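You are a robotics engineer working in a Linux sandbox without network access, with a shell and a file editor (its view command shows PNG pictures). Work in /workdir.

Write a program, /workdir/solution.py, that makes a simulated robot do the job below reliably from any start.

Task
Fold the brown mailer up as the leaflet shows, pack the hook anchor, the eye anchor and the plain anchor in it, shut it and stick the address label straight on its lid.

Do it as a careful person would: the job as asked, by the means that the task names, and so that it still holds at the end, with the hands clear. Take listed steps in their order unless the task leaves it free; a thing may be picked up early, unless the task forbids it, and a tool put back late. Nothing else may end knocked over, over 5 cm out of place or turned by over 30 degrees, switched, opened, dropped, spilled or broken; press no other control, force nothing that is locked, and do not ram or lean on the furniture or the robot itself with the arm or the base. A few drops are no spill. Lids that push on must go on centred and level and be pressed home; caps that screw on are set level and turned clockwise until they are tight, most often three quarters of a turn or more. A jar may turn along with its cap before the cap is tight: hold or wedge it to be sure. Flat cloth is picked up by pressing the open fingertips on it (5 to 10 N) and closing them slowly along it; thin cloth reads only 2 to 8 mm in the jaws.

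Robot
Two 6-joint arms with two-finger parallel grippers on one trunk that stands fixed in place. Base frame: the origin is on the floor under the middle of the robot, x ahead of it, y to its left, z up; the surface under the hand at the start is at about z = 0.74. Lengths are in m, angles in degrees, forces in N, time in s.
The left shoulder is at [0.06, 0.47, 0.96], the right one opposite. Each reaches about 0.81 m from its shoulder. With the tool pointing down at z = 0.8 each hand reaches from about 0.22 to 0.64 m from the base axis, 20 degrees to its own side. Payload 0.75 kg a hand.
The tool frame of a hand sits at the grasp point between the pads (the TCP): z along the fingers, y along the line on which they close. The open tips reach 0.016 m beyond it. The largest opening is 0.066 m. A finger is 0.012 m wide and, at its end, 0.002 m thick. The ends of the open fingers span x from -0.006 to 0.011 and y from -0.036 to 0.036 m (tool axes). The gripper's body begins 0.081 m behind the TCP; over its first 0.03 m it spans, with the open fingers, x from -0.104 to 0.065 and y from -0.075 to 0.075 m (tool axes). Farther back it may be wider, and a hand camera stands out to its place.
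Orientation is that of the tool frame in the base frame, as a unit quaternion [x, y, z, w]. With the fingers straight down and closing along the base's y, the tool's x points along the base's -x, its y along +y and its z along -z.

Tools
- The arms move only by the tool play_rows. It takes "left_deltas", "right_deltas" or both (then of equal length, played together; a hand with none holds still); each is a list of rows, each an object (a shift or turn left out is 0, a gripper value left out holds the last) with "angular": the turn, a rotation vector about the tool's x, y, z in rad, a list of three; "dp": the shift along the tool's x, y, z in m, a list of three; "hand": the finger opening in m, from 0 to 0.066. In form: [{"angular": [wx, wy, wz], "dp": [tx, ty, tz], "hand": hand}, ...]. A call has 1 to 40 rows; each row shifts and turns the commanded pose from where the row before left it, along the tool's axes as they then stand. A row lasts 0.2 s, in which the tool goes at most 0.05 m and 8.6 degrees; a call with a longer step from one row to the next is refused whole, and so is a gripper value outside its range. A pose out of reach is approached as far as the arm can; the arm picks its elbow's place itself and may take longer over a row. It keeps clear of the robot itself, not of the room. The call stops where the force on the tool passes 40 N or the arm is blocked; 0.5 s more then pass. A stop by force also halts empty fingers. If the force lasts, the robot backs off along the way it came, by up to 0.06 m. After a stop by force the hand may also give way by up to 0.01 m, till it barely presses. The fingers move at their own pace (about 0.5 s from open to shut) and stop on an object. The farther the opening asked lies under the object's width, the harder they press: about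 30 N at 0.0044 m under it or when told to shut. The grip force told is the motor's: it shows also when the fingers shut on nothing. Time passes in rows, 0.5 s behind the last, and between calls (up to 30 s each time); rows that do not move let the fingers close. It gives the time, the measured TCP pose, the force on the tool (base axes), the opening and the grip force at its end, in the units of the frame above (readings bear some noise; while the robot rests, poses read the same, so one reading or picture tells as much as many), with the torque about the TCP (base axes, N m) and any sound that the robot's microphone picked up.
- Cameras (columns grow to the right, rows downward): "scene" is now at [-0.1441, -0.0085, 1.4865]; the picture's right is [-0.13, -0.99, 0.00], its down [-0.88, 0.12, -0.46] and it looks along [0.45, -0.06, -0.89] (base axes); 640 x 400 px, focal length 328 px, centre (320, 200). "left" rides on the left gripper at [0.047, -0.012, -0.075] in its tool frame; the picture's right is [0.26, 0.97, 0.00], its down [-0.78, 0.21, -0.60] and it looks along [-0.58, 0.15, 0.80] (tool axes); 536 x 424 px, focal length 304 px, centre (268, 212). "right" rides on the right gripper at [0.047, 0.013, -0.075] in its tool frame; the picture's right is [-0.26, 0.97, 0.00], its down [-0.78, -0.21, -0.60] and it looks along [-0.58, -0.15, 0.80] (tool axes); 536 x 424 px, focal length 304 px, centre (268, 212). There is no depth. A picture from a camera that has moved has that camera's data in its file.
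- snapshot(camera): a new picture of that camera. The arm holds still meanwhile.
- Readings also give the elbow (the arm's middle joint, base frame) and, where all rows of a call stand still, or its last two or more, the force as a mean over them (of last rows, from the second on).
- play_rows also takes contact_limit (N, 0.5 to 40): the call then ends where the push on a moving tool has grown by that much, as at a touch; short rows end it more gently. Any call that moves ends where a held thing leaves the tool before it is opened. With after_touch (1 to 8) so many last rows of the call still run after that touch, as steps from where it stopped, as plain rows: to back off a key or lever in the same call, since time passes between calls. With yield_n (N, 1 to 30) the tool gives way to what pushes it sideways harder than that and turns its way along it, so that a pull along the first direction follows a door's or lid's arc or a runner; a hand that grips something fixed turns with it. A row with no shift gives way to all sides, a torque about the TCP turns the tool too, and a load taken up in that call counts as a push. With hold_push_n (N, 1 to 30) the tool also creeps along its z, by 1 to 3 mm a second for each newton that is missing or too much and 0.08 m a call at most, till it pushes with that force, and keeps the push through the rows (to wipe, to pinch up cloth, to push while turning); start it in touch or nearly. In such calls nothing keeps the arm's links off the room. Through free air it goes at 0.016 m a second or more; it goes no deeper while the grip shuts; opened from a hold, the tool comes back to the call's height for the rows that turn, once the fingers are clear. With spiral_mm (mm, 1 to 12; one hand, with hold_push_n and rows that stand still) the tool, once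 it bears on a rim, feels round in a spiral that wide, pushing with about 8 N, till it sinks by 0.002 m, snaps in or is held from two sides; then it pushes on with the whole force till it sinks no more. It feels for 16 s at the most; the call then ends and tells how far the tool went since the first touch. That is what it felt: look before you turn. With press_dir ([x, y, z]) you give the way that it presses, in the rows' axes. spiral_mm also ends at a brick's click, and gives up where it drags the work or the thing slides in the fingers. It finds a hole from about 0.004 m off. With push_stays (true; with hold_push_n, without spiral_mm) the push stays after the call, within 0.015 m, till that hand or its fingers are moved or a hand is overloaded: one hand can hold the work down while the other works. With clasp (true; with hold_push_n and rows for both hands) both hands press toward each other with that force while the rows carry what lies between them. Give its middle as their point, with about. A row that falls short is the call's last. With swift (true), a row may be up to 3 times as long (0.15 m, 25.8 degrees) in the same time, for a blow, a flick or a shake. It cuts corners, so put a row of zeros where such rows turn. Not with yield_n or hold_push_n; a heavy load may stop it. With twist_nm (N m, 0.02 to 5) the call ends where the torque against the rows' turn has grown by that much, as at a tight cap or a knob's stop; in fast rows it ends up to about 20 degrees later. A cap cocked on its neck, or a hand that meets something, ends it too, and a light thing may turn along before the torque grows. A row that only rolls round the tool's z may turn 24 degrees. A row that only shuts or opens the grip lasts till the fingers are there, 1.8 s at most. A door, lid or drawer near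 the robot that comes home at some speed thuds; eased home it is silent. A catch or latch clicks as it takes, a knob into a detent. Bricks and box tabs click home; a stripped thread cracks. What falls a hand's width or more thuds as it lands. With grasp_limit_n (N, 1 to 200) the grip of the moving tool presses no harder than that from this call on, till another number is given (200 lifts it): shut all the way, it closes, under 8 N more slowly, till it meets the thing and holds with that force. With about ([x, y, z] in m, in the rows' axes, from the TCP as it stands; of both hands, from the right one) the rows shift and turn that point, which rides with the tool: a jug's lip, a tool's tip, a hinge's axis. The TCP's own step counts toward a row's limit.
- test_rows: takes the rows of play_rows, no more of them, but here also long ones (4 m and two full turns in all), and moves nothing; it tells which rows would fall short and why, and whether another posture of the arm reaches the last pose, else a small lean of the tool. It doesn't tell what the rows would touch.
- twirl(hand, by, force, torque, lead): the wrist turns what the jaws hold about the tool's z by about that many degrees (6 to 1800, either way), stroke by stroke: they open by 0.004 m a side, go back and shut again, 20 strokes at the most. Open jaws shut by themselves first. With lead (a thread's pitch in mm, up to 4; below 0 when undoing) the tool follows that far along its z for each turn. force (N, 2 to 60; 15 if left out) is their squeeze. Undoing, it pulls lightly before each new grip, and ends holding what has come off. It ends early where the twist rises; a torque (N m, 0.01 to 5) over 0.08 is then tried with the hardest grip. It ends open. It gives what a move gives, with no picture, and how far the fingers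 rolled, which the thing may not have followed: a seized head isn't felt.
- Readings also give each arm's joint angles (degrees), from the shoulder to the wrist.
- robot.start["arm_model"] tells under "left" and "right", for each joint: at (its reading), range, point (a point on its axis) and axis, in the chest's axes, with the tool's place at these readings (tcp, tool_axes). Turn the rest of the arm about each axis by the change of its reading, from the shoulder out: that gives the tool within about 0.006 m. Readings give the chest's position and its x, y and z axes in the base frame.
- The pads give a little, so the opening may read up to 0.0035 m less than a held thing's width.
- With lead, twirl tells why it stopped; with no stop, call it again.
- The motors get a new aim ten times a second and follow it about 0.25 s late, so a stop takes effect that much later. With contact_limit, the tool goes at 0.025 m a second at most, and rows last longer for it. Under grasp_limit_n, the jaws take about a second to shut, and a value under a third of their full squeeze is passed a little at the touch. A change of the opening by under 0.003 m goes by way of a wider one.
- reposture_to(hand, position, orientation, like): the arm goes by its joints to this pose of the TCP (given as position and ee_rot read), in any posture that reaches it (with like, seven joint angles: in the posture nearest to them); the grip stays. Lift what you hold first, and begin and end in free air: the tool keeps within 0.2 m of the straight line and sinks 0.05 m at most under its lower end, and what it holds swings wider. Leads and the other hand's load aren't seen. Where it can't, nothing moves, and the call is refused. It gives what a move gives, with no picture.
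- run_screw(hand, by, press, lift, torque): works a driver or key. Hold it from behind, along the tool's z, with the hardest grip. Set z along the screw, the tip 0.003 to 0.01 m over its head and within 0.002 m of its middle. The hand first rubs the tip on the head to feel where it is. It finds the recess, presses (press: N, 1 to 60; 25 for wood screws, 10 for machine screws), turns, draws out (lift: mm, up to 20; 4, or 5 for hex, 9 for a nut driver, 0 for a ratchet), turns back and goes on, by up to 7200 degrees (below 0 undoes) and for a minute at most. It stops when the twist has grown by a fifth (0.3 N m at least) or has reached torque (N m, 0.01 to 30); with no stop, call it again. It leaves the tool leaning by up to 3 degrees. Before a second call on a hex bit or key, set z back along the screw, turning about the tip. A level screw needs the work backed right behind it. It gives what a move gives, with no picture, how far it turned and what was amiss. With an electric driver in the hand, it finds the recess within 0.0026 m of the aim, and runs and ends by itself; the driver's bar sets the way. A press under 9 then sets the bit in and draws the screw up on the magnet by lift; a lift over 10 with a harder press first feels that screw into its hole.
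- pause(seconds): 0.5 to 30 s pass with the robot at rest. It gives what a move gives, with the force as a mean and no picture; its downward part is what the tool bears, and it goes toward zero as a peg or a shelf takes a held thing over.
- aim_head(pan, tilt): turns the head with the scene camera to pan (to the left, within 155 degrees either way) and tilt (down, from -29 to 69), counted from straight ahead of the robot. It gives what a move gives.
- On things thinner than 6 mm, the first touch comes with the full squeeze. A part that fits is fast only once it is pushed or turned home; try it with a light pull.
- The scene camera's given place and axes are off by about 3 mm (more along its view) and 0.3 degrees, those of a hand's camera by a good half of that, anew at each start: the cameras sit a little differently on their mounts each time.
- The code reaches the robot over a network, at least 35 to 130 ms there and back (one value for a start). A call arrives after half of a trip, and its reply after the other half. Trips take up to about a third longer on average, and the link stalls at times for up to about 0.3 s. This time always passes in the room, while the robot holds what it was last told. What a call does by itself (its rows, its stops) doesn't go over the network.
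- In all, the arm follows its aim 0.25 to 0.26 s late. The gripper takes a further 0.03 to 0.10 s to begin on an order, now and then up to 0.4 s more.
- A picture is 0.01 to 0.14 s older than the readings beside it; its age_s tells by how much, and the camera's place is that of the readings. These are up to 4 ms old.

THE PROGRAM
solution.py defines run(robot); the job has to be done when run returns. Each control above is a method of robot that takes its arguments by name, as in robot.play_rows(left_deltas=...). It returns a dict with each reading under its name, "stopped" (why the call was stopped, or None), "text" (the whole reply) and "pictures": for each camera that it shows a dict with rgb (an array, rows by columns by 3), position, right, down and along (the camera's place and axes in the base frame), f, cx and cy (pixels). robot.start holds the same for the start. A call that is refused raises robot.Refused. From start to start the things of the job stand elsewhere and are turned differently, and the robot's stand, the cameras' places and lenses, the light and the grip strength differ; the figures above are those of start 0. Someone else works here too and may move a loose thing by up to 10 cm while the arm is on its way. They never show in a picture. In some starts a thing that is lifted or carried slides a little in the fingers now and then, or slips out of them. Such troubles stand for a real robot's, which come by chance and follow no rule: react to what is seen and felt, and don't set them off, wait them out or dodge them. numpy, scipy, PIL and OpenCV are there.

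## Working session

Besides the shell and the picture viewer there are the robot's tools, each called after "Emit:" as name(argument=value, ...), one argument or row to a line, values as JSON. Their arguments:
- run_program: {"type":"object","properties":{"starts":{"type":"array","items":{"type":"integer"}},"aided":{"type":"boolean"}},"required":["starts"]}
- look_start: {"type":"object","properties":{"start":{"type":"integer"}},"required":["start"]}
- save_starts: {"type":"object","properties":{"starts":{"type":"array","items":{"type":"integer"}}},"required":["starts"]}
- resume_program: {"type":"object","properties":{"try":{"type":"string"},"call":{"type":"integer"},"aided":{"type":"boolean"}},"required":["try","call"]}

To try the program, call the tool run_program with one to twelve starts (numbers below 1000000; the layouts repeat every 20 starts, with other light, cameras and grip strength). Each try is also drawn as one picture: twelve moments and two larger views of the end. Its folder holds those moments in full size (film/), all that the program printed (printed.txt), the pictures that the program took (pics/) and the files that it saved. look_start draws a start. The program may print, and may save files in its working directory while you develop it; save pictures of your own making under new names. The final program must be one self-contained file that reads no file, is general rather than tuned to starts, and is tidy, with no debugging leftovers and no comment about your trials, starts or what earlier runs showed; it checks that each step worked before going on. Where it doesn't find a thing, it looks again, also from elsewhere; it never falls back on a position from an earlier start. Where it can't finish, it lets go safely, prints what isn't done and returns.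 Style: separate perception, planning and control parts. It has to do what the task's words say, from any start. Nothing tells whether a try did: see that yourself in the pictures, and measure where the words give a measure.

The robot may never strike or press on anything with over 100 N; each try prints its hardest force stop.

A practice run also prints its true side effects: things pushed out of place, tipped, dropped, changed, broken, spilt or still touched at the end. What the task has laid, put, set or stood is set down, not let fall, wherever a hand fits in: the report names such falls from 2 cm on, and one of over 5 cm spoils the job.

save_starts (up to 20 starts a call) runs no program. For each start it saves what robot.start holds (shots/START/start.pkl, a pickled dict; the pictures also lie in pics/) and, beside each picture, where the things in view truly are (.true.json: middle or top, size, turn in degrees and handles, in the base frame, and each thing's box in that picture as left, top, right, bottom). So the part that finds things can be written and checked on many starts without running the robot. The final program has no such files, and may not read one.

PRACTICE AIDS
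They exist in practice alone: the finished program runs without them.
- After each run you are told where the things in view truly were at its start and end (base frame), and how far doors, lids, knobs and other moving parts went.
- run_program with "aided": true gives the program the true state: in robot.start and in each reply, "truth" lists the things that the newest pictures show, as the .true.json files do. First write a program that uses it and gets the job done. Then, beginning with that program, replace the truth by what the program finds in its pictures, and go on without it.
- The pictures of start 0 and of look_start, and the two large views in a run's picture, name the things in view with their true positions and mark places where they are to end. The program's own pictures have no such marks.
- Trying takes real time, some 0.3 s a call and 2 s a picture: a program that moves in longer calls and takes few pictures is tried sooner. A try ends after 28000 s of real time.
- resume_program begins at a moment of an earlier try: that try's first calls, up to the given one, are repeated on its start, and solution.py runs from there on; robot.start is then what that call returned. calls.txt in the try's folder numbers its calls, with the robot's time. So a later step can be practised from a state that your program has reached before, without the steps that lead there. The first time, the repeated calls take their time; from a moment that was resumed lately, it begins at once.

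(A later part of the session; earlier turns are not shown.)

Emit:
run_program(
  starts=[420,421,422,424,426,427,428,429,430,433,434,436],
  aided=true,
)

```text
start 420: the program ran to its end; ended at 1223 s after 443 calls; force stops 0; side effects: none; picture: runs/070_start420/film.png
truly, at the start (base frame, m): brown mailer middle [0.329, 0.023, 0.741], turned -116.0 degrees; hook anchor middle [0.398, -0.319, 0.755], turned -89.0 degrees; brown mailer inside top [0.332, 0.021, 0.743], turned -116.0 degrees; eye anchor middle [0.463, -0.319, 0.755], turned -90.0 degrees; plain anchor middle [0.529, -0.3, 0.756], turned -90.0 degrees; address label middle [0.513, 0.257, 0.815], turned -82.0 degrees; brown mailer front wall middle [0.252, 0.06, 0.741], turned to 0.0 degrees (shut 90.0, open 0.0); orange sample tray middle [0.462, -0.315, 0.748], turned -90.0 degrees; brown mailer left front ear middle [0.306, 0.167, 0.741], turned to -0.0 degrees (shut 90.0, open 0.0); brown mailer left outer wall middle [0.385, 0.137, 0.741], turned to -0.0 degrees (shut 90.0, open 0.0); brown mailer right front ear middle [0.2, -0.048, 0.741], turned to -0.0 degrees (shut 90.0, open 0.0); brown mailer back wall middle [0.406, -0.015, 0.741], turned to -0.0 degrees (shut 90.0, open 0.0); brown mailer right outer wall middle [0.273, -0.092, 0.741], turned to -0.0 degrees (shut 90.0, open 0.0); brown mailer left wall top middle [0.399, 0.166, 0.741], turned to 0.0 degrees (shut 90.0, open 0.0); brown mailer right lid wing middle [0.434, -0.149, 0.741], turned to 0.0 degrees (shut 90.0, open 0.0); brown mailer left back ear middle [0.457, 0.093, 0.741], turned to 0.0 degrees (shut 90.0, open 0.0)
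truly, at the end (base frame, m): address label middle [0.392, -0.042, 0.799], turned -83.0 degrees; orange sample tray middle [0.459, -0.317, 0.748], turned -89.0 degrees; blue shorts middle [0.582, -0.509, 0.772]; teal t-shirt middle [0.577, 0.519, 0.777]; label feeder middle [0.556, 0.263, 0.777], turned -82.0 degrees; brown mailer right wall top middle [0.405, -0.119, 0.8], turned to 81.3 degrees (shut 90.0, open 0.0); brown mailer right inner wall middle [0.405, -0.115, 0.772], turned to 97.9 degrees (shut 90.0, open 0.0); brown mailer left wall top middle [0.383, 0.07, 0.799], turned to 92.4 degrees (shut 90.0, open 0.0)
truly, parts that move: brown mailer front wall turns from 90 (shut) to 0 (open) degrees: 0 at the start, 0 to 146.3 on the way, 85.7 at the end; brown mailer left front ear turns from 90 (shut) to 0 (open) degrees: -0 at the start, -27.9 to 146 on the way, 89.5 at the end; brown mailer left outer wall turns from 90 (shut) to 0 (open) degrees: -0 at the start, -0.2 to 90.4 on the way, 89.5 at the end; brown mailer right front ear turns from 90 (shut) to 0 (open) degrees: -0 at the start, -24.6 to 146.8 on the way, 89.5 at the end; brown mailer back wall turns from 90 (shut) to 0 (open) degrees: -0 at the start, -0 to 91.3 on the way, 91.3 at the end; brown mailer right outer wall turns from 90 (shut) to 0 (open) degrees: -0 at the start, -0.2 to 90.4 on the way, 89.6 at the end; brown mailer left wall top turns from 90 (shut) to 0 (open) degrees: 0 at the start, -0.2 to 93.3 on the way, 92.4 at the end; brown mailer right lid wing turns from 90 (shut) to 0 (open) degrees: 0 at the start, 0 to 172 on the way, 98.6 at the end
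] err(-0.2,-5.5,2.9,0.4)
   on lid (array([ -4., -20.,   0.]), np.float64(1.5)) true [ -4. -17.  59.] -0.0 {'name': 'address label', 'centre': [0.392, -0.042, 0.799], 'size': [0.055, 0.08, 0.0], 'yaw': -83.0, 'tilt': 2, 'foot_top_z': [0.797, 0.801]}



                                                                                                                                                                                                                                                                                                                                                                                                                                                                                                                                                                                                                                                                                                                                                                                                                                                                                                                                                                                                                                                                                                                                                                                                                                                                                                                                                                                                                                                                                                                                                                                                                                                                                                                                                                                                                                                                                                                                                                                                                                                                                                                                                                                                                                   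                                                     
END 443 step 19/19 t=1223 ['shut the lid x2']

start 421: the program ran to its end; ended at 1248 s after 435 calls; force stops 0; side effects: none; picture: runs/070_start421/film.png
truly, at the start (base frame, m): brown mailer middle [0.25, -0.057, 0.741], turned -83.0 degrees; hook anchor middle [0.346, -0.369, 0.755], turned -90.0 degrees; brown mailer inside top [0.254, -0.057, 0.743], turned -83.0 degrees; eye anchor middle [0.411, -0.369, 0.755], turned -90.0 degrees; plain anchor middle [0.477, -0.35, 0.756], turned -90.0 degrees; address label middle [0.419, 0.263, 0.815], turned -95.0 degrees; brown mailer back wall middle [0.335, -0.047, 0.741], turned to -0.0 degrees (shut 90.0, open 0.0); brown mailer left back ear middle [0.319, 0.072, 0.741], turned to 0.0 degrees (shut 90.0, open 0.0); brown mailer left outer wall middle [0.235, 0.069, 0.741], turned to -0.0 degrees (shut 90.0, open 0.0); brown mailer left wall top middle [0.231, 0.101, 0.741], turned to 0.0 degrees (shut 90.0, open 0.0); brown mailer lid middle [0.418, -0.037, 0.741], turned to -0.0 degrees (shut 90.0, open 0.0); brown mailer left lid wing middle [0.406, 0.07, 0.741], turned to 0.0 degrees (shut 90.0, open 0.0); brown mailer left inner wall middle [0.227, 0.133, 0.741], turned to 0.0 degrees (shut 90.0, open 0.0); brown mailer right back ear middle [0.348, -0.166, 0.741], turned to 0.0 degrees (shut 90.0, open 0.0); brown mailer right outer wall middle [0.265, -0.184, 0.741], turned to -0.0 degrees (shut 90.0, open 0.0); orange sample tray middle [0.41, -0.365, 0.748], turned -90.0 degrees
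truly, at the end (base frame, m): address label middle [0.393, -0.046, 0.799], turned -93.0 degrees; orange sample tray middle [0.404, -0.366, 0.748], turned -90.0 degrees; teal t-shirt middle [0.527, 0.469, 0.777]; label feeder middle [0.462, 0.259, 0.777], turned -95.0 degrees; blue shorts middle [0.532, -0.559, 0.772]; brown mailer right wall top middle [0.394, -0.118, 0.8], turned to 79.7 degrees (shut 90.0, open 0.0); brown mailer right inner wall middle [0.394, -0.114, 0.772], turned to 99.5 degrees (shut 90.0, open 0.0); brown mailer left wall top middle [0.406, 0.072, 0.8], turned to 88.1 degrees (shut 90.0, open 0.0); brown mailer left inner wall middle [0.405, 0.068, 0.771], turned to 91.2 degrees (shut 90.0, open 0.0)
truly, parts that move: brown mailer back wall turns from 90 (shut) to 0 (open) degrees: -0 at the start, -0 to 91 on the way, 91 at the end; brown mailer left back ear turns from 90 (shut) to 0 (open) degrees: 0 at the start, -25.7 to 155.6 on the way, 89.5 at the end; brown mailer left outer wall turns from 90 (shut) to 0 (open) degrees: -0 at the start, -3.7 to 90.4 on the way, 89.5 at the end; brown mailer left wall top turns from 90 (shut) to 0 (open) degrees: 0 at the start, -0.2 to 88.5 on the way, 88.1 at the end; brown mailer lid turns from 90 (shut) to 0 (open) degrees: -0 at the start, -1.1 to 93.5 on the way, 91.4 at the end; brown mailer left lid wing turns from 90 (shut) to 0 (open) degrees: 0 at the start, 0 to 172 on the way, 98.8 at the end; brown mailer left inner wall turns from 90 (shut) to 0 (open) degrees: 0 at the start, 0 to 110.5 on the way, 91.2 at the end; brown mailer right back ear turns from 90 (shut) to 0 (open) degrees: 0 at the start, -26.6 to 149.9 on the way, 89.5 at the end
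0 [385. -50. 800.] err(-8.2,-4.8,0.8,0.4)
   on lid (array([ -5., -26.,   0.]), np.float64(0.8)) true [ -9. -22.  59.] -0.0 {'name': 'address label', 'centre': [0.393, -0.046, 0.799], 'size': [0.055, 0.08, 0.0], 'yaw': -93.0, 'tilt': 2, 'foot_top_z': [0.797, 0.801]}



                                                                                                                                                                                                                                                                                                                                                                                                                                                                                                                                                                                                                                                                                                                                                                                                                                                                                                                                                                                                                                                                                                                                                                                                                                                                                                                                                                                                                                                                                                                                                                                                                                                                                                                                                                                                                                                                                                                                                                                                                                                                                                                                                                                                                  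                                                                      
END 435 step 19/19 t=1248 []

start 422: the program ran to its end; ended at 1294 s after 466 calls; force stops 0; side effects: none; picture: runs/070_start422/film.png
truly, at the start (base frame, m): brown mailer middle [0.304, -0.033, 0.741], turned -114.0 degrees; hook anchor middle [0.342, -0.365, 0.755], turned -84.0 degrees; brown mailer inside top [0.308, -0.035, 0.743], turned -114.0 degrees; eye anchor middle [0.407, -0.358, 0.755], turned -84.0 degrees; plain anchor middle [0.47, -0.332, 0.756], turned -84.0 degrees; address label middle [0.463, 0.268, 0.815], turned -92.0 degrees; orange sample tray middle [0.406, -0.355, 0.748], turned -84.0 degrees; brown mailer left outer wall middle [0.355, 0.084, 0.741], turned to -0.0 degrees (shut 90.0, open 0.0); brown mailer left wall top middle [0.368, 0.113, 0.741], turned to 0.0 degrees (shut 90.0, open 0.0); brown mailer left back ear middle [0.429, 0.043, 0.741], turned to 0.0 degrees (shut 90.0, open 0.0); brown mailer left front ear middle [0.275, 0.11, 0.741], turned to -0.0 degrees (shut 90.0, open 0.0); brown mailer left inner wall middle [0.381, 0.142, 0.741], turned to 0.0 degrees (shut 90.0, open 0.0); brown mailer right lid wing middle [0.417, -0.201, 0.741], turned to 0.0 degrees (shut 90.0, open 0.0); brown mailer back wall middle [0.383, -0.068, 0.741], turned to -0.0 degrees (shut 90.0, open 0.0); brown mailer front wall middle [0.226, 0.001, 0.741], turned to 0.0 degrees (shut 90.0, open 0.0); blue shorts middle [0.532, -0.559, 0.772]
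truly, at the end (base frame, m): address label middle [0.393, -0.045, 0.799], turned -94.0 degrees; orange sample tray middle [0.404, -0.355, 0.748], turned -84.0 degrees; teal t-shirt middle [0.527, 0.469, 0.777]; label feeder middle [0.506, 0.267, 0.777], turned -92.0 degrees; blue shorts middle [0.532, -0.559, 0.772]; brown mailer right wall top middle [0.392, -0.12, 0.8], turned to 85.5 degrees (shut 90.0, open 0.0); brown mailer right inner wall middle [0.392, -0.116, 0.772], turned to 93.8 degrees (shut 90.0, open 0.0); brown mailer left wall top middle [0.403, 0.071, 0.799], turned to 93.4 degrees (shut 90.0, open 0.0)
truly, parts that move: brown mailer left outer wall turns from 90 (shut) to 0 (open) degrees: -0 at the start, -3.5 to 90.4 on the way, 89.5 at the end; brown mailer left wall top turns from 90 (shut) to 0 (open) degrees: 0 at the start, -0.1 to 94.5 on the way, 93.4 at the end; brown mailer left back ear turns from 90 (shut) to 0 (open) degrees: 0 at the start, -24.6 to 151.9 on the way, 89.5 at the end; brown mailer left front ear turns from 90 (shut) to 0 (open) degrees: -0 at the start, -27.9 to 149.4 on the way, 89.5 at the end; brown mailer left inner wall turns from 90 (shut) to 0 (open) degrees: 0 at the start, -0.1 to 109.7 on the way, 85.9 at the end; brown mailer right lid wing turns from 90 (shut) to 0 (open) degrees: 0 at the start, 0 to 172 on the way, 98.6 at the end; brown mailer back wall turns from 90 (shut) to 0 (open) degrees: -0 at the start, -0.1 to 91.3 on the way, 91.3 at the end; brown mailer front wall turns from 90 (shut) to 0 (open) degrees: 0 at the start, 0 to 146.8 on the way, 86 at the end
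9,0.7)
   on lid (array([ -4., -23.,   0.]), np.float64(-0.0)) true [ -6. -20.  59.] -1.0 {'name': 'address label', 'centre': [0.393, -0.045, 0.799], 'size': [0.055, 0.08, 0.0], 'yaw': -94.0, 'tilt': 2, 'foot_top_z': [0.797, 0.801]}



                                                                                                                                                                                                                                                                                                                                                                                                                                                                                                                                                                                                                                                                                                                                                                                                                                                                                                                                                                                                                                                                                                                                                                                                                                                                                                                                                                                                                                                                                                                                                                                                                                                                                                                                                                                                                                                                                                                                                                                                                                                                                                                                                                                                                                                    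                                    
END 466 step 19/19 t=1294 ['fold the ears in on the right x2']

start 424: the program ran to its end; ended at 1242 s after 439 calls; force stops 0; side effects: none; picture: runs/070_start424/film.png
truly, at the start (base frame, m): brown mailer middle [0.264, -0.036, 0.741], turned -83.0 degrees; hook anchor middle [0.346, -0.369, 0.755], turned -90.0 degrees; brown mailer inside top [0.268, -0.036, 0.743], turned -83.0 degrees; eye anchor middle [0.411, -0.369, 0.755], turned -90.0 degrees; plain anchor middle [0.477, -0.35, 0.756], turned -90.0 degrees; address label middle [0.406, 0.279, 0.815], turned -88.0 degrees; brown mailer back wall middle [0.349, -0.025, 0.741], turned to -0.0 degrees (shut 90.0, open 0.0); brown mailer left outer wall middle [0.248, 0.09, 0.741], turned to -0.0 degrees (shut 90.0, open 0.0); brown mailer left back ear middle [0.332, 0.093, 0.741], turned to 0.0 degrees (shut 90.0, open 0.0); brown mailer left wall top middle [0.244, 0.122, 0.741], turned to 0.0 degrees (shut 90.0, open 0.0); brown mailer lid middle [0.432, -0.015, 0.741], turned to -0.0 degrees (shut 90.0, open 0.0); brown mailer left inner wall middle [0.24, 0.154, 0.741], turned to 0.0 degrees (shut 90.0, open 0.0); brown mailer left lid wing middle [0.419, 0.093, 0.741], turned to 0.0 degrees (shut 90.0, open 0.0); brown mailer right back ear middle [0.363, -0.144, 0.741], turned to 0.0 degrees (shut 90.0, open 0.0); brown mailer right outer wall middle [0.28, -0.163, 0.741], turned to -0.0 degrees (shut 90.0, open 0.0); orange sample tray middle [0.41, -0.365, 0.748], turned -90.0 degrees
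truly, at the end (base frame, m): address label middle [0.385, -0.047, 0.799], turned -92.0 degrees; orange sample tray middle [0.409, -0.365, 0.748], turned -90.0 degrees; label feeder middle [0.449, 0.28, 0.777], turned -88.0 degrees; teal t-shirt middle [0.527, 0.469, 0.777]; blue shorts middle [0.532, -0.559, 0.772]; brown mailer right wall top middle [0.385, -0.122, 0.8], turned to 90.1 degrees (shut 90.0, open 0.0); brown mailer right inner wall middle [0.386, -0.118, 0.771], turned to 89.1 degrees (shut 90.0, open 0.0); brown mailer left wall top middle [0.39, 0.069, 0.8], turned to 86.8 degrees (shut 90.0, open 0.0); brown mailer left inner wall middle [0.39, 0.065, 0.771], turned to 92.5 degrees (shut 90.0, open 0.0)
truly, parts that move: brown mailer back wall turns from 90 (shut) to 0 (open) degrees: -0 at the start, -0.1 to 90.5 on the way, 90.5 at the end; brown mailer left outer wall turns from 90 (shut) to 0 (open) degrees: -0 at the start, -0.2 to 90.4 on the way, 89.5 at the end; brown mailer left back ear turns from 90 (shut) to 0 (open) degrees: 0 at the start, -15.7 to 150 on the way, 89.5 at the end; brown mailer left wall top turns from 90 (shut) to 0 (open) degrees: 0 at the start, -0.1 to 86.9 on the way, 86.8 at the end; brown mailer lid turns from 90 (shut) to 0 (open) degrees: -0 at the start, -1 to 94.1 on the way, 91.9 at the end; brown mailer left inner wall turns from 90 (shut) to 0 (open) degrees: 0 at the start, 0 to 110 on the way, 92.5 at the end; brown mailer left lid wing turns from 90 (shut) to 0 (open) degrees: 0 at the start, 0 to 172 on the way, 98.4 at the end; brown mailer right back ear turns from 90 (shut) to 0 (open) degrees: 0 at the start, -20.1 to 148.6 on the way, 89.5 at the end
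 [381. -48. 800.] err(-3.6,-1.3,0.7,0.6)
   on lid (array([ -2., -23.,   0.]), np.float64(-0.0)) true [ -3. -21.  59.] -1.0 {'name': 'address label', 'centre': [0.385, -0.047, 0.799], 'size': [0.055, 0.08, 0.0], 'yaw': -92.0, 'tilt': 2, 'foot_top_z': [0.797, 0.801]}



                                                                                                                                                                                                                                                                                                                                                                                                                                                                                                                                                                                                                                                                                                                                                                                                                                                                                                                                                                                                                                                                                                                                                                                                                                                                                                                                                                                                                                                                                                                                                                                                                                                                                                                                                                                                                                                                                                                                                                                                                                                                                                                                                                                                                  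                                                                      
END 439 step 19/19 t=1242 []

start 426: the program ran to its end; ended at 1162 s after 407 calls; force stops 0; side effects: none; picture: runs/070_start426/film.png
truly, at the start (base frame, m): brown mailer middle [0.348, 0.049, 0.741], turned -81.0 degrees; hook anchor middle [0.396, -0.319, 0.755], turned -90.0 degrees; brown mailer inside top [0.352, 0.05, 0.743], turned -81.0 degrees; eye anchor middle [0.461, -0.319, 0.755], turned -90.0 degrees; plain anchor middle [0.527, -0.3, 0.756], turned -90.0 degrees; address label middle [0.434, 0.255, 0.815], turned -65.0 degrees; brown mailer back wall middle [0.433, 0.062, 0.741], turned to -0.0 degrees (shut 90.0, open 0.0); brown mailer left outer wall middle [0.329, 0.175, 0.741], turned to -0.0 degrees (shut 90.0, open 0.0); brown mailer front wall middle [0.264, 0.036, 0.741], turned to 0.0 degrees (shut 90.0, open 0.0); brown mailer left back ear middle [0.413, 0.18, 0.741], turned to 0.0 degrees (shut 90.0, open 0.0); brown mailer left front ear middle [0.247, 0.155, 0.741], turned to -0.0 degrees (shut 90.0, open 0.0); brown mailer left wall top middle [0.324, 0.207, 0.741], turned to 0.0 degrees (shut 90.0, open 0.0); orange sample tray middle [0.46, -0.315, 0.748], turned -90.0 degrees; brown mailer left inner wall middle [0.319, 0.239, 0.741], turned to 0.0 degrees (shut 90.0, open 0.0); brown mailer right outer wall middle [0.368, -0.077, 0.741], turned to -0.0 degrees (shut 90.0, open 0.0); brown mailer lid middle [0.516, 0.075, 0.741], turned to -0.0 degrees (shut 90.0, open 0.0)
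truly, at the end (base frame, m): address label middle [0.39, -0.042, 0.799], turned -92.0 degrees; label feeder middle [0.473, 0.273, 0.777], turned -65.0 degrees; orange sample tray middle [0.458, -0.316, 0.748], turned -90.0 degrees; teal t-shirt middle [0.577, 0.519, 0.777]; blue shorts middle [0.582, -0.509, 0.772]; brown mailer right wall top middle [0.39, -0.116, 0.8], turned to 86.0 degrees (shut 90.0, open 0.0); brown mailer right outer wall middle [0.39, -0.119, 0.771], turned to 89.5 degrees (shut 90.0, open 0.0); brown mailer right inner wall middle [0.39, -0.112, 0.771], turned to 93.2 degrees (shut 90.0, open 0.0); brown mailer left wall top middle [0.398, 0.074, 0.8], turned to 83.0 degrees (shut 90.0, open 0.0); brown mailer left outer wall middle [0.398, 0.077, 0.771], turned to 89.6 degrees (shut 90.0, open 0.0); brown mailer left inner wall middle [0.398, 0.07, 0.772], turned to 96.2 degrees (shut 90.0, open 0.0)
truly, parts that move: brown mailer back wall turns from 90 (shut) to 0 (open) degrees: -0 at the start, -0.1 to 91.3 on the way, 91.3 at the end; brown mailer left outer wall turns from 90 (shut) to 0 (open) degrees: -0 at the start, -3 to 90.4 on the way, 89.6 at the end; brown mailer front wall turns from 90 (shut) to 0 (open) degrees: 0 at the start, 0 to 146.9 on the way, 86 at the end; brown mailer left back ear turns from 90 (shut) to 0 (open) degrees: 0 at the start, -22.8 to 151.8 on the way, 89.5 at the end; brown mailer left front ear turns from 90 (shut) to 0 (open) degrees: -0 at the start, -27.9 to 143.8 on the way, 89.5 at the end; brown mailer left wall top turns from 90 (shut) to 0 (open) degrees: 0 at the start, -0.1 to 83 on the way, 83 at the end; brown mailer left inner wall turns from 90 (shut) to 0 (open) degrees: 0 at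 the start, 0 to 110.3 on the way, 96.2 at the end; brown mailer right outer wall turns from 90 (shut) to 0 (open) degrees: -0 at the start, -0.2 to 90.4 on the way, 89.5 at the end
.00 [383. -44. 800.] err(-7.2,-1.9,1.3,0.9)
   on lid (array([ -1., -23.,   0.]), np.float64(1.5)) true [ -5. -20.  59.] 1.0 {'name': 'address label', 'centre': [0.39, -0.042, 0.799], 'size': [0.055, 0.08, 0.0], 'yaw': -92.0, 'tilt': 2, 'foot_top_z': [0.797, 0.801]}



                                                                                                                                                                                                                                                                                                                                                                                                                                                                                                                                                                                                                                                                                                                                                                                                                                                                                                                                                                                                                                                                                                                                                                                                                                                                                                                                                                                                                                                                                                                                                                                                                                                                                                                                                                                                                                                                                                                                                                                                                            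                                                                                                                                                                                                                                                            
END 407 step 19/19 t=1162 []

start 427: the program ran to its end; ended at 1156 s after 417 calls; force stops 0; side effects: none; picture: runs/070_start427/film.png
truly, at the start (base frame, m): brown mailer middle [0.323, -0.001, 0.741], turned -104.0 degrees; hook anchor middle [0.396, -0.319, 0.755], turned -90.0 degrees; brown mailer inside top [0.327, -0.002, 0.743], turned -104.0 degrees; eye anchor middle [0.461, -0.319, 0.755], turned -90.0 degrees; plain anchor middle [0.527, -0.3, 0.756], turned -90.0 degrees; address label middle [0.49, 0.299, 0.815], turned -118.0 degrees; orange sample tray middle [0.46, -0.315, 0.748], turned -90.0 degrees; brown mailer left outer wall middle [0.353, 0.123, 0.741], turned to -0.0 degrees (shut 90.0, open 0.0); brown mailer left back ear middle [0.433, 0.096, 0.741], turned to 0.0 degrees (shut 90.0, open 0.0); brown mailer left wall top middle [0.361, 0.155, 0.741], turned to 0.0 degrees (shut 90.0, open 0.0); brown mailer back wall middle [0.406, -0.021, 0.741], turned to -0.0 degrees (shut 90.0, open 0.0); brown mailer left front ear middle [0.269, 0.136, 0.741], turned to -0.0 degrees (shut 90.0, open 0.0); brown mailer front wall middle [0.24, 0.019, 0.741], turned to 0.0 degrees (shut 90.0, open 0.0); brown mailer left inner wall middle [0.368, 0.185, 0.741], turned to 0.0 degrees (shut 90.0, open 0.0); brown mailer left lid wing middle [0.514, 0.064, 0.741], turned to 0.0 degrees (shut 90.0, open 0.0); brown mailer lid middle [0.487, -0.041, 0.741], turned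 to -0.0 degrees (shut 90.0, open 0.0)
truly, at the end (base frame, m): address label middle [0.397, -0.045, 0.799], turned -92.0 degrees; orange sample tray middle [0.456, -0.316, 0.748], turned -90.0 degrees; label feeder middle [0.528, 0.279, 0.777], turned -118.0 degrees; teal t-shirt middle [0.577, 0.519, 0.777]; blue shorts middle [0.582, -0.509, 0.772]; brown mailer right wall top middle [0.398, -0.12, 0.8], turned to 85.6 degrees (shut 90.0, open 0.0); brown mailer left wall top middle [0.401, 0.07, 0.8], turned to 79.9 degrees (shut 90.0, open 0.0)
truly, parts that move: brown mailer left outer wall turns from 90 (shut) to 0 (open) degrees: -0 at the start, -0.2 to 90.4 on the way, 89.6 at the end; brown mailer left back ear turns from 90 (shut) to 0 (open) degrees: 0 at the start, -19.8 to 149.4 on the way, 89.5 at the end; brown mailer left wall top turns from 90 (shut) to 0 (open) degrees: 0 at the start, -0.5 to 79.9 on the way, 79.9 at the end; brown mailer back wall turns from 90 (shut) to 0 (open) degrees: -0 at the start, -0.1 to 91.3 on the way, 91.3 at the end; brown mailer left front ear turns from 90 (shut) to 0 (open) degrees: -0 at the start, -26 to 146.6 on the way, 89.5 at the end; brown mailer front wall turns from 90 (shut) to 0 (open) degrees: 0 at the start, 0 to 145.7 on the way, 85.4 at the end; brown mailer left inner wall turns from 90 (shut) to 0 (open) degrees: 0 at the start, 0 to 109.8 on the way, 99.3 at the end; brown mailer left lid wing turns from 90 (shut) to 0 (open) degrees: 0 at the start, 0 to 172 on the way, 95.2 at the end
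0 [391. -43. 801.] err(-6.1,1.6,1.9,2.1)
   on lid (array([  1., -20.,   0.]), np.float64(-0.0)) true [ -5. -19.  59.] -1.0 {'name': 'address label', 'centre': [0.397, -0.045, 0.799], 'size': [0.055, 0.08, 0.0], 'yaw': -92.0, 'tilt': 2, 'foot_top_z': [0.797, 0.801]}



                                                                                                                                                                                                                                                                                                                                                                                                                                                                                                                                                                                                                                                                                                                                                                                                                                                                                                                                                                                                                                                                                                                                                                                                                                                                                                                                                                                                                                                                                                                                                                                                                                                                                                                                                                                                                                                                                                                                                                                                                                                                                                                                                                                                                  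                                                                      
END 417 step 19/19 t=1156 []

start 428: the program ran to its end; ended at 1167 s after 432 calls; force stops 0; side effects: none; picture: runs/070_start428/film.png
truly, at the start (base frame, m): brown mailer middle [0.357, 0.003, 0.741], turned -96.0 degrees; hook anchor middle [0.396, -0.369, 0.755], turned -90.0 degrees; brown mailer inside top [0.361, 0.002, 0.743], turned -96.0 degrees; eye anchor middle [0.461, -0.369, 0.755], turned -90.0 degrees; plain anchor middle [0.527, -0.35, 0.756], turned -90.0 degrees; address label middle [0.437, 0.296, 0.815], turned -114.0 degrees; brown mailer front wall middle [0.272, 0.012, 0.741], turned to 0.0 degrees (shut 90.0, open 0.0); brown mailer left outer wall middle [0.371, 0.13, 0.741], turned to -0.0 degrees (shut 90.0, open 0.0); brown mailer left front ear middle [0.286, 0.131, 0.741], turned to -0.0 degrees (shut 90.0, open 0.0); brown mailer back wall middle [0.442, -0.006, 0.741], turned to -0.0 degrees (shut 90.0, open 0.0); brown mailer left wall top middle [0.374, 0.162, 0.741], turned to 0.0 degrees (shut 90.0, open 0.0); brown mailer left back ear middle [0.453, 0.113, 0.741], turned to 0.0 degrees (shut 90.0, open 0.0); brown mailer left inner wall middle [0.377, 0.193, 0.741], turned to 0.0 degrees (shut 90.0, open 0.0); brown mailer right inner wall middle [0.337, -0.188, 0.741], turned to 0.0 degrees (shut 90.0, open 0.0); orange sample tray middle [0.46, -0.365, 0.748], turned -90.0 degrees; brown mailer right outer wall middle [0.344, -0.124, 0.741], turned to -0.0 degrees (shut 90.0, open 0.0)
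truly, at the end (base frame, m): address label middle [0.395, -0.04, 0.799], turned -91.0 degrees; orange sample tray middle [0.459, -0.365, 0.748], turned -90.0 degrees; label feeder middle [0.476, 0.278, 0.777], turned -114.0 degrees; teal t-shirt middle [0.577, 0.469, 0.777]; blue shorts middle [0.582, -0.559, 0.772]; brown mailer right wall top middle [0.398, -0.114, 0.8], turned to 90.4 degrees (shut 90.0, open 0.0); brown mailer left wall top middle [0.396, 0.076, 0.8], turned to 84.5 degrees (shut 90.0, open 0.0)
truly, parts that move: brown mailer front wall turns from 90 (shut) to 0 (open) degrees: 0 at the start, 0 to 147.2 on the way, 86.2 at the end; brown mailer left outer wall turns from 90 (shut) to 0 (open) degrees: -0 at the start, -2.2 to 90.4 on the way, 89.5 at the end; brown mailer left front ear turns from 90 (shut) to 0 (open) degrees: -0 at the start, -28.9 to 145.3 on the way, 89.5 at the end; brown mailer back wall turns from 90 (shut) to 0 (open) degrees: -0 at the start, -0.1 to 91.3 on the way, 91.3 at the end; brown mailer left wall top turns from 90 (shut) to 0 (open) degrees: 0 at the start, -0.2 to 84.6 on the way, 84.5 at the end; brown mailer left back ear turns from 90 (shut) to 0 (open) degrees: 0 at the start, -23 to 152.3 on the way, 89.5 at the end; brown mailer left inner wall turns from 90 (shut) to 0 (open) degrees: 0 at the start, 0 to 110.6 on the way, 94.8 at the end; brown mailer right inner wall turns from 90 (shut) to 0 (open) degrees: 0 at the start, 0 to 109.5 on the way, 88.9 at the end
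00 [398. -45. 801.] err(2.7,-4.7,1.7,0.7)
   on lid (array([  1., -21.,   0.]), np.float64(-0.8)) true [ -2. -21.  59.] -2.0 {'name': 'address label', 'centre': [0.395, -0.04, 0.799], 'size': [0.055, 0.08, 0.0], 'yaw': -91.0, 'tilt': 2, 'foot_top_z': [0.797, 0.801]}



                                                                                                                                                                                                                                                                                                                                                                                                                                                                                                                                                                                                                                                                                                                                                                                                                                                                                                                                                                                                                                                                                                                                                                                                                                                                                                                                                                                                                                                                                                                                                                                                                                                                                                                                                                                                                                                                                                                                                                                                                                                                                                                                                                                                                  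                                                                      
END 431 step 19/19 t=1167 []

start 429: the program ran to its end; ended at 1278 s after 478 calls; force stops 0; side effects: none; picture: runs/070_start429/film.png
truly, at the start (base frame, m): brown mailer middle [0.341, 0.05, 0.741], turned -73.0 degrees; hook anchor middle [0.396, -0.319, 0.755], turned -90.0 degrees; brown mailer inside top [0.345, 0.051, 0.743], turned -73.0 degrees; eye anchor middle [0.461, -0.319, 0.755], turned -90.0 degrees; plain anchor middle [0.527, -0.3, 0.756], turned -90.0 degrees; address label middle [0.469, 0.3, 0.815], turned -86.0 degrees; orange sample tray middle [0.46, -0.315, 0.748], turned -90.0 degrees; brown mailer left outer wall middle [0.305, 0.172, 0.741], turned to -0.0 degrees (shut 90.0, open 0.0); brown mailer right inner wall middle [0.395, -0.134, 0.741], turned to 0.0 degrees (shut 90.0, open 0.0); brown mailer left back ear middle [0.388, 0.189, 0.741], turned to 0.0 degrees (shut 90.0, open 0.0); brown mailer left wall top middle [0.295, 0.203, 0.741], turned to 0.0 degrees (shut 90.0, open 0.0); brown mailer back wall middle [0.423, 0.074, 0.741], turned to -0.0 degrees (shut 90.0, open 0.0); blue shorts middle [0.582, -0.509, 0.772]; brown mailer left front ear middle [0.226, 0.141, 0.741], turned to -0.0 degrees (shut 90.0, open 0.0); brown mailer front wall middle [0.259, 0.026, 0.741], turned to 0.0 degrees (shut 90.0, open 0.0); brown mailer left inner wall middle [0.286, 0.234, 0.741], turned to 0.0 degrees (shut 90.0, open 0.0)
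truly, at the end (base frame, m): address label middle [0.426, -0.047, 0.799], turned -77.0 degrees; orange sample tray middle [0.453, -0.317, 0.748], turned -90.0 degrees; label feeder middle [0.512, 0.303, 0.777], turned -86.0 degrees; teal t-shirt middle [0.577, 0.519, 0.777]; blue shorts middle [0.582, -0.509, 0.772]; brown mailer right wall top middle [0.441, -0.124, 0.8], turned to 76.2 degrees (shut 90.0, open 0.0); brown mailer right inner wall middle [0.44, -0.12, 0.773], turned to 102.9 degrees (shut 90.0, open 0.0); brown mailer left wall top middle [0.398, 0.062, 0.8], turned to 79.1 degrees (shut 90.0, open 0.0); brown mailer left outer wall middle [0.397, 0.065, 0.771], turned to 89.6 degrees (shut 90.0, open 0.0)
truly, parts that move: brown mailer left outer wall turns from 90 (shut) to 0 (open) degrees: -0 at the start, -0.2 to 90.4 on the way, 89.6 at the end; brown mailer right inner wall turns from 90 (shut) to 0 (open) degrees: 0 at the start, 0 to 110.1 on the way, 102.9 at the end; brown mailer left back ear turns from 90 (shut) to 0 (open) degrees: 0 at the start, -14.3 to 152.6 on the way, 89.5 at the end; brown mailer left wall top turns from 90 (shut) to 0 (open) degrees: 0 at the start, -0.2 to 79.8 on the way, 79.1 at the end; brown mailer back wall turns from 90 (shut) to 0 (open) degrees: -0 at the start, -0 to 91.3 on the way, 89.3 at the end; brown mailer left front ear turns from 90 (shut) to 0 (open) degrees: -0 at the start, -26 to 148.2 on the way, 89.5 at the end; brown mailer front wall turns from 90 (shut) to 0 (open) degrees: 0 at the start, 0 to 145.7 on the way, 83.8 at the end; brown mailer left inner wall turns from 90 (shut) to 0 (open) degrees: 0 at the start, 0 to 109.6 on the way, 100 at the end
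 err(-10.2,-0.4,4.9,0.9)
   on lid (array([  1., -20.,   0.]), np.float64(0.7)) true [  1. -19.  59.] -0.0 {'name': 'address label', 'centre': [0.426, -0.047, 0.799], 'size': [0.055, 0.08, 0.0], 'yaw': -77.0, 'tilt': 2, 'foot_top_z': [0.797, 0.801]}



                                                                                                                                                                                                                                                                                                                                                                                                                                                                                                                                                                                                                                                                                                                                                                                                                                                                                                                                                                                                                                                                                                                                                                                                                                                                                                                                                                                                                                                                                                                                                                                                                                                                                                                                                                                                                                                                                                                                                                                                                                                                                                                                                                                                                                   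                                                     
END 478 step 19/19 t=1278 ['shut the lid x3']

start 430: the program ran to its end; ended at 1291 s after 460 calls; force stops 0; side effects: none; picture: runs/070_start430/film.png
truly, at the start (base frame, m): brown mailer middle [0.461, -0.001, 0.741], turned 125.0 degrees; hook anchor middle [0.344, -0.371, 0.755], turned -88.0 degrees; brown mailer inside top [0.458, -0.004, 0.743], turned 125.0 degrees; eye anchor middle [0.409, -0.369, 0.755], turned -88.0 degrees; plain anchor middle [0.475, -0.348, 0.756], turned -88.0 degrees; address label middle [0.428, 0.286, 0.815], turned -109.0 degrees; orange sample tray middle [0.409, -0.365, 0.748], turned -88.0 degrees; brown mailer right back ear middle [0.323, 0.049, 0.741], turned to 0.0 degrees (shut 90.0, open 0.0); brown mailer right lid wing middle [0.259, -0.01, 0.741], turned to 0.0 degrees (shut 90.0, open 0.0); brown mailer left lid wing middle [0.383, -0.187, 0.741], turned to 0.0 degrees (shut 90.0, open 0.0); brown mailer right outer wall middle [0.388, 0.103, 0.741], turned to -0.0 degrees (shut 90.0, open 0.0); brown mailer right wall top middle [0.37, 0.13, 0.741], turned to 0.0 degrees (shut 90.0, open 0.0); brown mailer right inner wall middle [0.352, 0.156, 0.741], turned to 0.0 degrees (shut 90.0, open 0.0); brown mailer back wall middle [0.391, -0.05, 0.741], turned to -0.0 degrees (shut 90.0, open 0.0); brown mailer lid middle [0.322, -0.098, 0.741], turned to -0.0 degrees (shut 90.0, open 0.0); brown mailer left back ear middle [0.46, -0.148, 0.741], turned to 0.0 degrees (shut 90.0, open 0.0)
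truly, at the end (base frame, m): address label middle [0.39, -0.046, 0.799], turned -91.0 degrees; orange sample tray middle [0.405, -0.366, 0.748], turned -88.0 degrees; teal t-shirt middle [0.527, 0.469, 0.777]; label feeder middle [0.468, 0.272, 0.777], turned -109.0 degrees; blue shorts middle [0.532, -0.559, 0.772]; brown mailer right wall top middle [0.395, -0.119, 0.8], turned to 89.1 degrees (shut 90.0, open 0.0); brown mailer left wall top middle [0.396, 0.072, 0.8], turned to 84.9 degrees (shut 90.0, open 0.0)
truly, parts that move: brown mailer right back ear turns from 90 (shut) to 0 (open) degrees: 0 at the start, -24.5 to 151.3 on the way, 89.5 at the end; brown mailer right lid wing turns from 90 (shut) to 0 (open) degrees: 0 at the start, 0 to 172 on the way, 98 at the end; brown mailer left lid wing turns from 90 (shut) to 0 (open) degrees: 0 at the start, 0 to 172 on the way, 98.2 at the end; brown mailer right outer wall turns from 90 (shut) to 0 (open) degrees: -0 at the start, -0.2 to 90.4 on the way, 89.5 at the end; brown mailer right wall top turns from 90 (shut) to 0 (open) degrees: 0 at the start, 0 to 89.3 on the way, 89.1 at the end; brown mailer right inner wall turns from 90 (shut) to 0 (open) degrees: 0 at the start, 0 to 110.1 on the way, 90.1 at the end; brown mailer back wall turns from 90 (shut) to 0 (open) degrees: -0 at the start, -0.1 to 91.3 on the way, 91.3 at the end; brown mailer lid turns from 90 (shut) to 0 (open) degrees: -0 at the start, -1.3 to 91.1 on the way, 91.1 at the end
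.00 [392. -50. 800.] err(1.8,-3.9,1.2,0.5)
   on lid (array([ -2., -23.,   0.]), np.float64(0.0)) true [ -6. -23.  59.] -1.0 {'name': 'address label', 'centre': [0.39, -0.046, 0.799], 'size': [0.055, 0.08, 0.0], 'yaw': -91.0, 'tilt': 2, 'foot_top_z': [0.797, 0.801]}



                                                                                                                                                                                                                                                                                                                                                                                                                                                                                                                                                                                                                                                                                                                                                                                                                                                                                                                                                                                                                                                                                                                                                                                                                                                                                                                                                                                                                                                                                                                                                                                                                                                                                                                                                                                                                                                                                                                                                                                                                                                                                                                                                                                                                  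                                                                      
END 460 step 19/19 t=1291 []

start 433: the program ran to its end; ended at 1167 s after 416 calls; force stops 0; side effects: none; picture: runs/070_start433/film.png
truly, at the start (base frame, m): brown mailer middle [0.346, -0.023, 0.741], turned -105.0 degrees; hook anchor middle [0.396, -0.319, 0.755], turned -90.0 degrees; brown mailer inside top [0.35, -0.024, 0.743], turned -105.0 degrees; eye anchor middle [0.461, -0.319, 0.755], turned -90.0 degrees; plain anchor middle [0.527, -0.3, 0.756], turned -90.0 degrees; address label middle [0.46, 0.323, 0.815], turned -117.0 degrees; brown mailer left outer wall middle [0.38, 0.1, 0.741], turned to -0.0 degrees (shut 90.0, open 0.0); brown mailer left front ear middle [0.297, 0.115, 0.741], turned to -0.0 degrees (shut 90.0, open 0.0); brown mailer left wall top middle [0.389, 0.131, 0.741], turned to 0.0 degrees (shut 90.0, open 0.0); brown mailer left inner wall middle [0.397, 0.162, 0.741], turned to 0.0 degrees (shut 90.0, open 0.0); brown mailer front wall middle [0.264, 0.0, 0.741], turned to 0.0 degrees (shut 90.0, open 0.0); brown mailer left back ear middle [0.459, 0.07, 0.741], turned to 0.0 degrees (shut 90.0, open 0.0); brown mailer back wall middle [0.428, -0.045, 0.741], turned to -0.0 degrees (shut 90.0, open 0.0); orange sample tray middle [0.46, -0.315, 0.748], turned -90.0 degrees; brown mailer left lid wing middle [0.539, 0.036, 0.741], turned to 0.0 degrees (shut 90.0, open 0.0); brown mailer right front ear middle [0.233, -0.116, 0.741], turned to -0.0 degrees (shut 90.0, open 0.0)
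truly, at the end (base frame, m): address label middle [0.391, -0.046, 0.799], turned -90.0 degrees; label feeder middle [0.498, 0.304, 0.777], turned -117.0 degrees; orange sample tray middle [0.462, -0.316, 0.748], turned -90.0 degrees; teal t-shirt middle [0.577, 0.519, 0.777]; blue shorts middle [0.582, -0.509, 0.772]; brown mailer right wall top middle [0.39, -0.12, 0.8], turned to 85.4 degrees (shut 90.0, open 0.0); brown mailer left wall top middle [0.392, 0.071, 0.799], turned to 91.0 degrees (shut 90.0, open 0.0)
truly, parts that move: brown mailer left outer wall turns from 90 (shut) to 0 (open) degrees: -0 at the start, -1.4 to 90.4 on the way, 89.5 at the end; brown mailer left front ear turns from 90 (shut) to 0 (open) degrees: -0 at the start, -27.7 to 144.2 on the way, 89.5 at the end; brown mailer left wall top turns from 90 (shut) to 0 (open) degrees: 0 at the start, -0.2 to 91.1 on the way, 91 at the end; brown mailer left inner wall turns from 90 (shut) to 0 (open) degrees: 0 at the start, 0 to 109.5 on the way, 88.3 at the end; brown mailer front wall turns from 90 (shut) to 0 (open) degrees: 0 at the start, 0 to 146.3 on the way, 85.7 at the end; brown mailer left back ear turns from 90 (shut) to 0 (open) degrees: 0 at the start, -21.4 to 154.1 on the way, 89.5 at the end; brown mailer back wall turns from 90 (shut) to 0 (open) degrees: -0 at the start, -0 to 91.3 on the way, 91.3 at the end; brown mailer left lid wing turns from 90 (shut) to 0 (open) degrees: 0 at the start, 0 to 172 on the way, 98.5 at the end
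.8,-3.0,3.3,0.6)
   on lid (array([ -1., -22.,   0.]), np.float64(2.3)) true [  0. -21.  59.] 1.0 {'name': 'address label', 'centre': [0.391, -0.046, 0.799], 'size': [0.055, 0.08, 0.0], 'yaw': -90.0, 'tilt': 2, 'foot_top_z': [0.797, 0.801]}



                                                                                                                                                                                                                                                                                                                                                                                                                                                                                                                                                                                                                                                                                                                                                                                                                                                                                                                                                                                                                                                                                                                                                                                                                                                                                                                                                                                                                                                                                                                                                                                                                                                                                                                                                                                                                                                                                                                                                                                                                                                                                                                                                                                                                                            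                                            
END 416 step 19/19 t=1167 ['pack the plain anchor x2']

start 434: the program ran to its end; ended at 1152 s after 424 calls; force stops 0; side effects: none; picture: runs/070_start434/film.png
truly, at the start (base frame, m): brown mailer middle [0.303, -0.048, 0.741], turned -66.0 degrees; hook anchor middle [0.346, -0.369, 0.755], turned -90.0 degrees; brown mailer inside top [0.307, -0.046, 0.743], turned -66.0 degrees; eye anchor middle [0.411, -0.369, 0.755], turned -90.0 degrees; plain anchor middle [0.477, -0.35, 0.756], turned -90.0 degrees; address label middle [0.436, 0.296, 0.815], turned -123.0 degrees; brown mailer right inner wall middle [0.381, -0.223, 0.741], turned to 0.0 degrees (shut 90.0, open 0.0); orange sample tray middle [0.41, -0.365, 0.748], turned -90.0 degrees; brown mailer right wall top middle [0.368, -0.194, 0.741], turned to 0.0 degrees (shut 90.0, open 0.0); brown mailer right front ear middle [0.275, -0.192, 0.741], turned to -0.0 degrees (shut 90.0, open 0.0); brown mailer right outer wall middle [0.355, -0.165, 0.741], turned to -0.0 degrees (shut 90.0, open 0.0); brown mailer left outer wall middle [0.252, 0.069, 0.741], turned to -0.0 degrees (shut 90.0, open 0.0); brown mailer back wall middle [0.382, -0.013, 0.741], turned to -0.0 degrees (shut 90.0, open 0.0); brown mailer left back ear middle [0.332, 0.096, 0.741], turned to 0.0 degrees (shut 90.0, open 0.0); brown mailer left wall top middle [0.239, 0.098, 0.741], turned to 0.0 degrees (shut 90.0, open 0.0); brown mailer front wall middle [0.225, -0.082, 0.741], turned to 0.0 degrees (shut 90.0, open 0.0)
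truly, at the end (base frame, m): address label middle [0.387, -0.047, 0.799], turned -92.0 degrees; orange sample tray middle [0.41, -0.366, 0.748], turned -91.0 degrees; teal t-shirt middle [0.527, 0.469, 0.777]; label feeder middle [0.472, 0.273, 0.777], turned -123.0 degrees; blue shorts middle [0.532, -0.559, 0.772]; brown mailer right wall top middle [0.387, -0.122, 0.799], turned to 93.4 degrees (shut 90.0, open 0.0); brown mailer right outer wall middle [0.387, -0.125, 0.771], turned to 89.5 degrees (shut 90.0, open 0.0); brown mailer right inner wall middle [0.387, -0.118, 0.771], turned to 85.9 degrees (shut 90.0, open 0.0); brown mailer left wall top middle [0.392, 0.069, 0.799], turned to 91.0 degrees (shut 90.0, open 0.0); brown mailer left outer wall middle [0.392, 0.072, 0.771], turned to 89.5 degrees (shut 90.0, open 0.0); brown mailer left inner wall middle [0.392, 0.065, 0.771], turned to 88.3 degrees (shut 90.0, open 0.0)
truly, parts that move: brown mailer right inner wall turns from 90 (shut) to 0 (open) degrees: 0 at the start, 0 to 109.9 on the way, 85.9 at the end; brown mailer right wall top turns from 90 (shut) to 0 (open) degrees: 0 at the start, 0 to 94.8 on the way, 93.4 at the end; brown mailer right front ear turns from 90 (shut) to 0 (open) degrees: -0 at the start, -26 to 152.2 on the way, 89.5 at the end; brown mailer right outer wall turns from 90 (shut) to 0 (open) degrees: -0 at the start, -0.2 to 90.4 on the way, 89.5 at the end; brown mailer left outer wall turns from 90 (shut) to 0 (open) degrees: -0 at the start, -3.5 to 90.4 on the way, 89.5 at the end; brown mailer back wall turns from 90 (shut) to 0 (open) degrees: -0 at the start, -0.1 to 91.3 on the way, 91.3 at the end; brown mailer left back ear turns from 90 (shut) to 0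 (open) degrees: 0 at the start, -24.2 to 152.4 on the way, 89.5 at the end; brown mailer left wall top turns from 90 (shut) to 0 (open) degrees: 0 at the start, -0.2 to 91.9 on the way, 91 at the end
1,-2.5,2.4,0.6)
   on lid (array([ -3., -25.,   0.]), np.float64(0.0)) true [-10. -20.  59.] -2.0 {'name': 'address label', 'centre': [0.387, -0.047, 0.799], 'size': [0.055, 0.08, 0.0], 'yaw': -92.0, 'tilt': 2, 'foot_top_z': [0.797, 0.801]}



                                                                                                                                                                                                                                                                                                                                                                                                                                                                                                                                                                                                                                                                                                                                                                                                                                                                                                                                                                                                                                                                                                                                                                                                                                                                                                                                                                                                                                                                                                                                                                                                                                                                                                                                                                                                                                                                                                                                                                                                                                   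                                                                                                                                                                                                                                                     
END 424 step 19/19 t=1152 ['pack the plain anchor x2']

start 436: the program ran to its end; ended at 1157 s after 405 calls; force stops 0; side effects: none; picture: runs/070_start436/film.png
truly, at the start (base frame, m): brown mailer middle [0.335, 0.02, 0.741], turned -83.0 degrees; hook anchor middle [0.628, -0.264, 0.755], turned 100.0 degrees; brown mailer inside top [0.339, 0.021, 0.743], turned -83.0 degrees; eye anchor middle [0.564, -0.275, 0.755], turned 100.0 degrees; plain anchor middle [0.502, -0.305, 0.756], turned 100.0 degrees; address label middle [0.395, 0.322, 0.815], turned -98.0 degrees; brown mailer right inner wall middle [0.36, -0.17, 0.741], turned to 0.0 degrees (shut 90.0, open 0.0); brown mailer right wall top middle [0.356, -0.138, 0.741], turned to 0.0 degrees (shut 90.0, open 0.0); brown mailer left front ear middle [0.236, 0.128, 0.741], turned to -0.0 degrees (shut 90.0, open 0.0); brown mailer left outer wall middle [0.319, 0.147, 0.741], turned to -0.0 degrees (shut 90.0, open 0.0); brown mailer right outer wall middle [0.352, -0.106, 0.741], turned to -0.0 degrees (shut 90.0, open 0.0); brown mailer front wall middle [0.251, 0.009, 0.741], turned to 0.0 degrees (shut 90.0, open 0.0); brown mailer left wall top middle [0.315, 0.179, 0.741], turned to 0.0 degrees (shut 90.0, open 0.0); brown mailer right back ear middle [0.434, -0.088, 0.741], turned to 0.0 degrees (shut 90.0, open 0.0); brown mailer left inner wall middle [0.311, 0.21, 0.741], turned to 0.0 degrees (shut 90.0, open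 0.0); brown mailer left back ear middle [0.403, 0.15, 0.741], turned to 0.0 degrees (shut 90.0, open 0.0)
truly, at the end (base frame, m): address label middle [0.391, -0.047, 0.799], turned -94.0 degrees; label feeder middle [0.438, 0.316, 0.777], turned -98.0 degrees; teal t-shirt middle [0.577, 0.519, 0.777]; blue shorts middle [0.582, -0.509, 0.772]; brown mailer right wall top middle [0.392, -0.123, 0.8], turned to 85.0 degrees (shut 90.0, open 0.0); orange sample tray middle [0.557, -0.281, 0.748], turned 98.0 degrees; brown mailer right inner wall middle [0.392, -0.119, 0.772], turned to 94.2 degrees (shut 90.0, open 0.0); brown mailer left wall top middle [0.401, 0.067, 0.8], turned to 81.0 degrees (shut 90.0, open 0.0); brown mailer left inner wall middle [0.401, 0.063, 0.772], turned to 98.2 degrees (shut 90.0, open 0.0)
truly, parts that move: brown mailer right inner wall turns from 90 (shut) to 0 (open) degrees: 0 at the start, 0 to 110.6 on the way, 94.2 at the end; brown mailer right wall top turns from 90 (shut) to 0 (open) degrees: 0 at the start, -0.1 to 85.2 on the way, 85 at the end; brown mailer left front ear turns from 90 (shut) to 0 (open) degrees: -0 at the start, -29.7 to 151.9 on the way, 89.6 at the end; brown mailer left outer wall turns from 90 (shut) to 0 (open) degrees: -0 at the start, -0.2 to 90.4 on the way, 89.6 at the end; brown mailer right outer wall turns from 90 (shut) to 0 (open) degrees: -0 at the start, -0.2 to 90.4 on the way, 89.5 at the end; brown mailer front wall turns from 90 (shut) to 0 (open) degrees: 0 at the start, 0 to 147.4 on the way, 86.2 at the end; brown mailer left wall top turns from 90 (shut) to 0 (open) degrees: 0 at the start, -0.2 to 81.1 on the way, 81 at the end; brown mailer right back ear turns from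 90 (shut) to 0 (open) degrees: 0 at the start, -18.4 to 148.8 on the way, 89.5 at the end
00 [384. -46. 802.] err(-6.8,0.7,2.7,2.0)
   on lid (array([ -5., -22.,   0.]), np.float64(0.0)) true [ -6. -19.  59.] -1.0 {'name': 'address label', 'centre': [0.391, -0.047, 0.799], 'size': [0.055, 0.08, 0.0], 'yaw': -94.0, 'tilt': 2, 'foot_top_z': [0.797, 0.801]}



                                                                                                                                                                                                                                                                                                                                                                                                                                                                                                                                                                                                                                                                                                                                                                                                                                                                                                                                                                                                                                                                                                                                                                                                                                                                                                                                                                                                                                                                                                                                                                                                                                                                                                                                                                                                                                                                                                                                                                                                                                                                                                                       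                                                                                                                                                                 
END 405 step 19/19 t=1157 []
```

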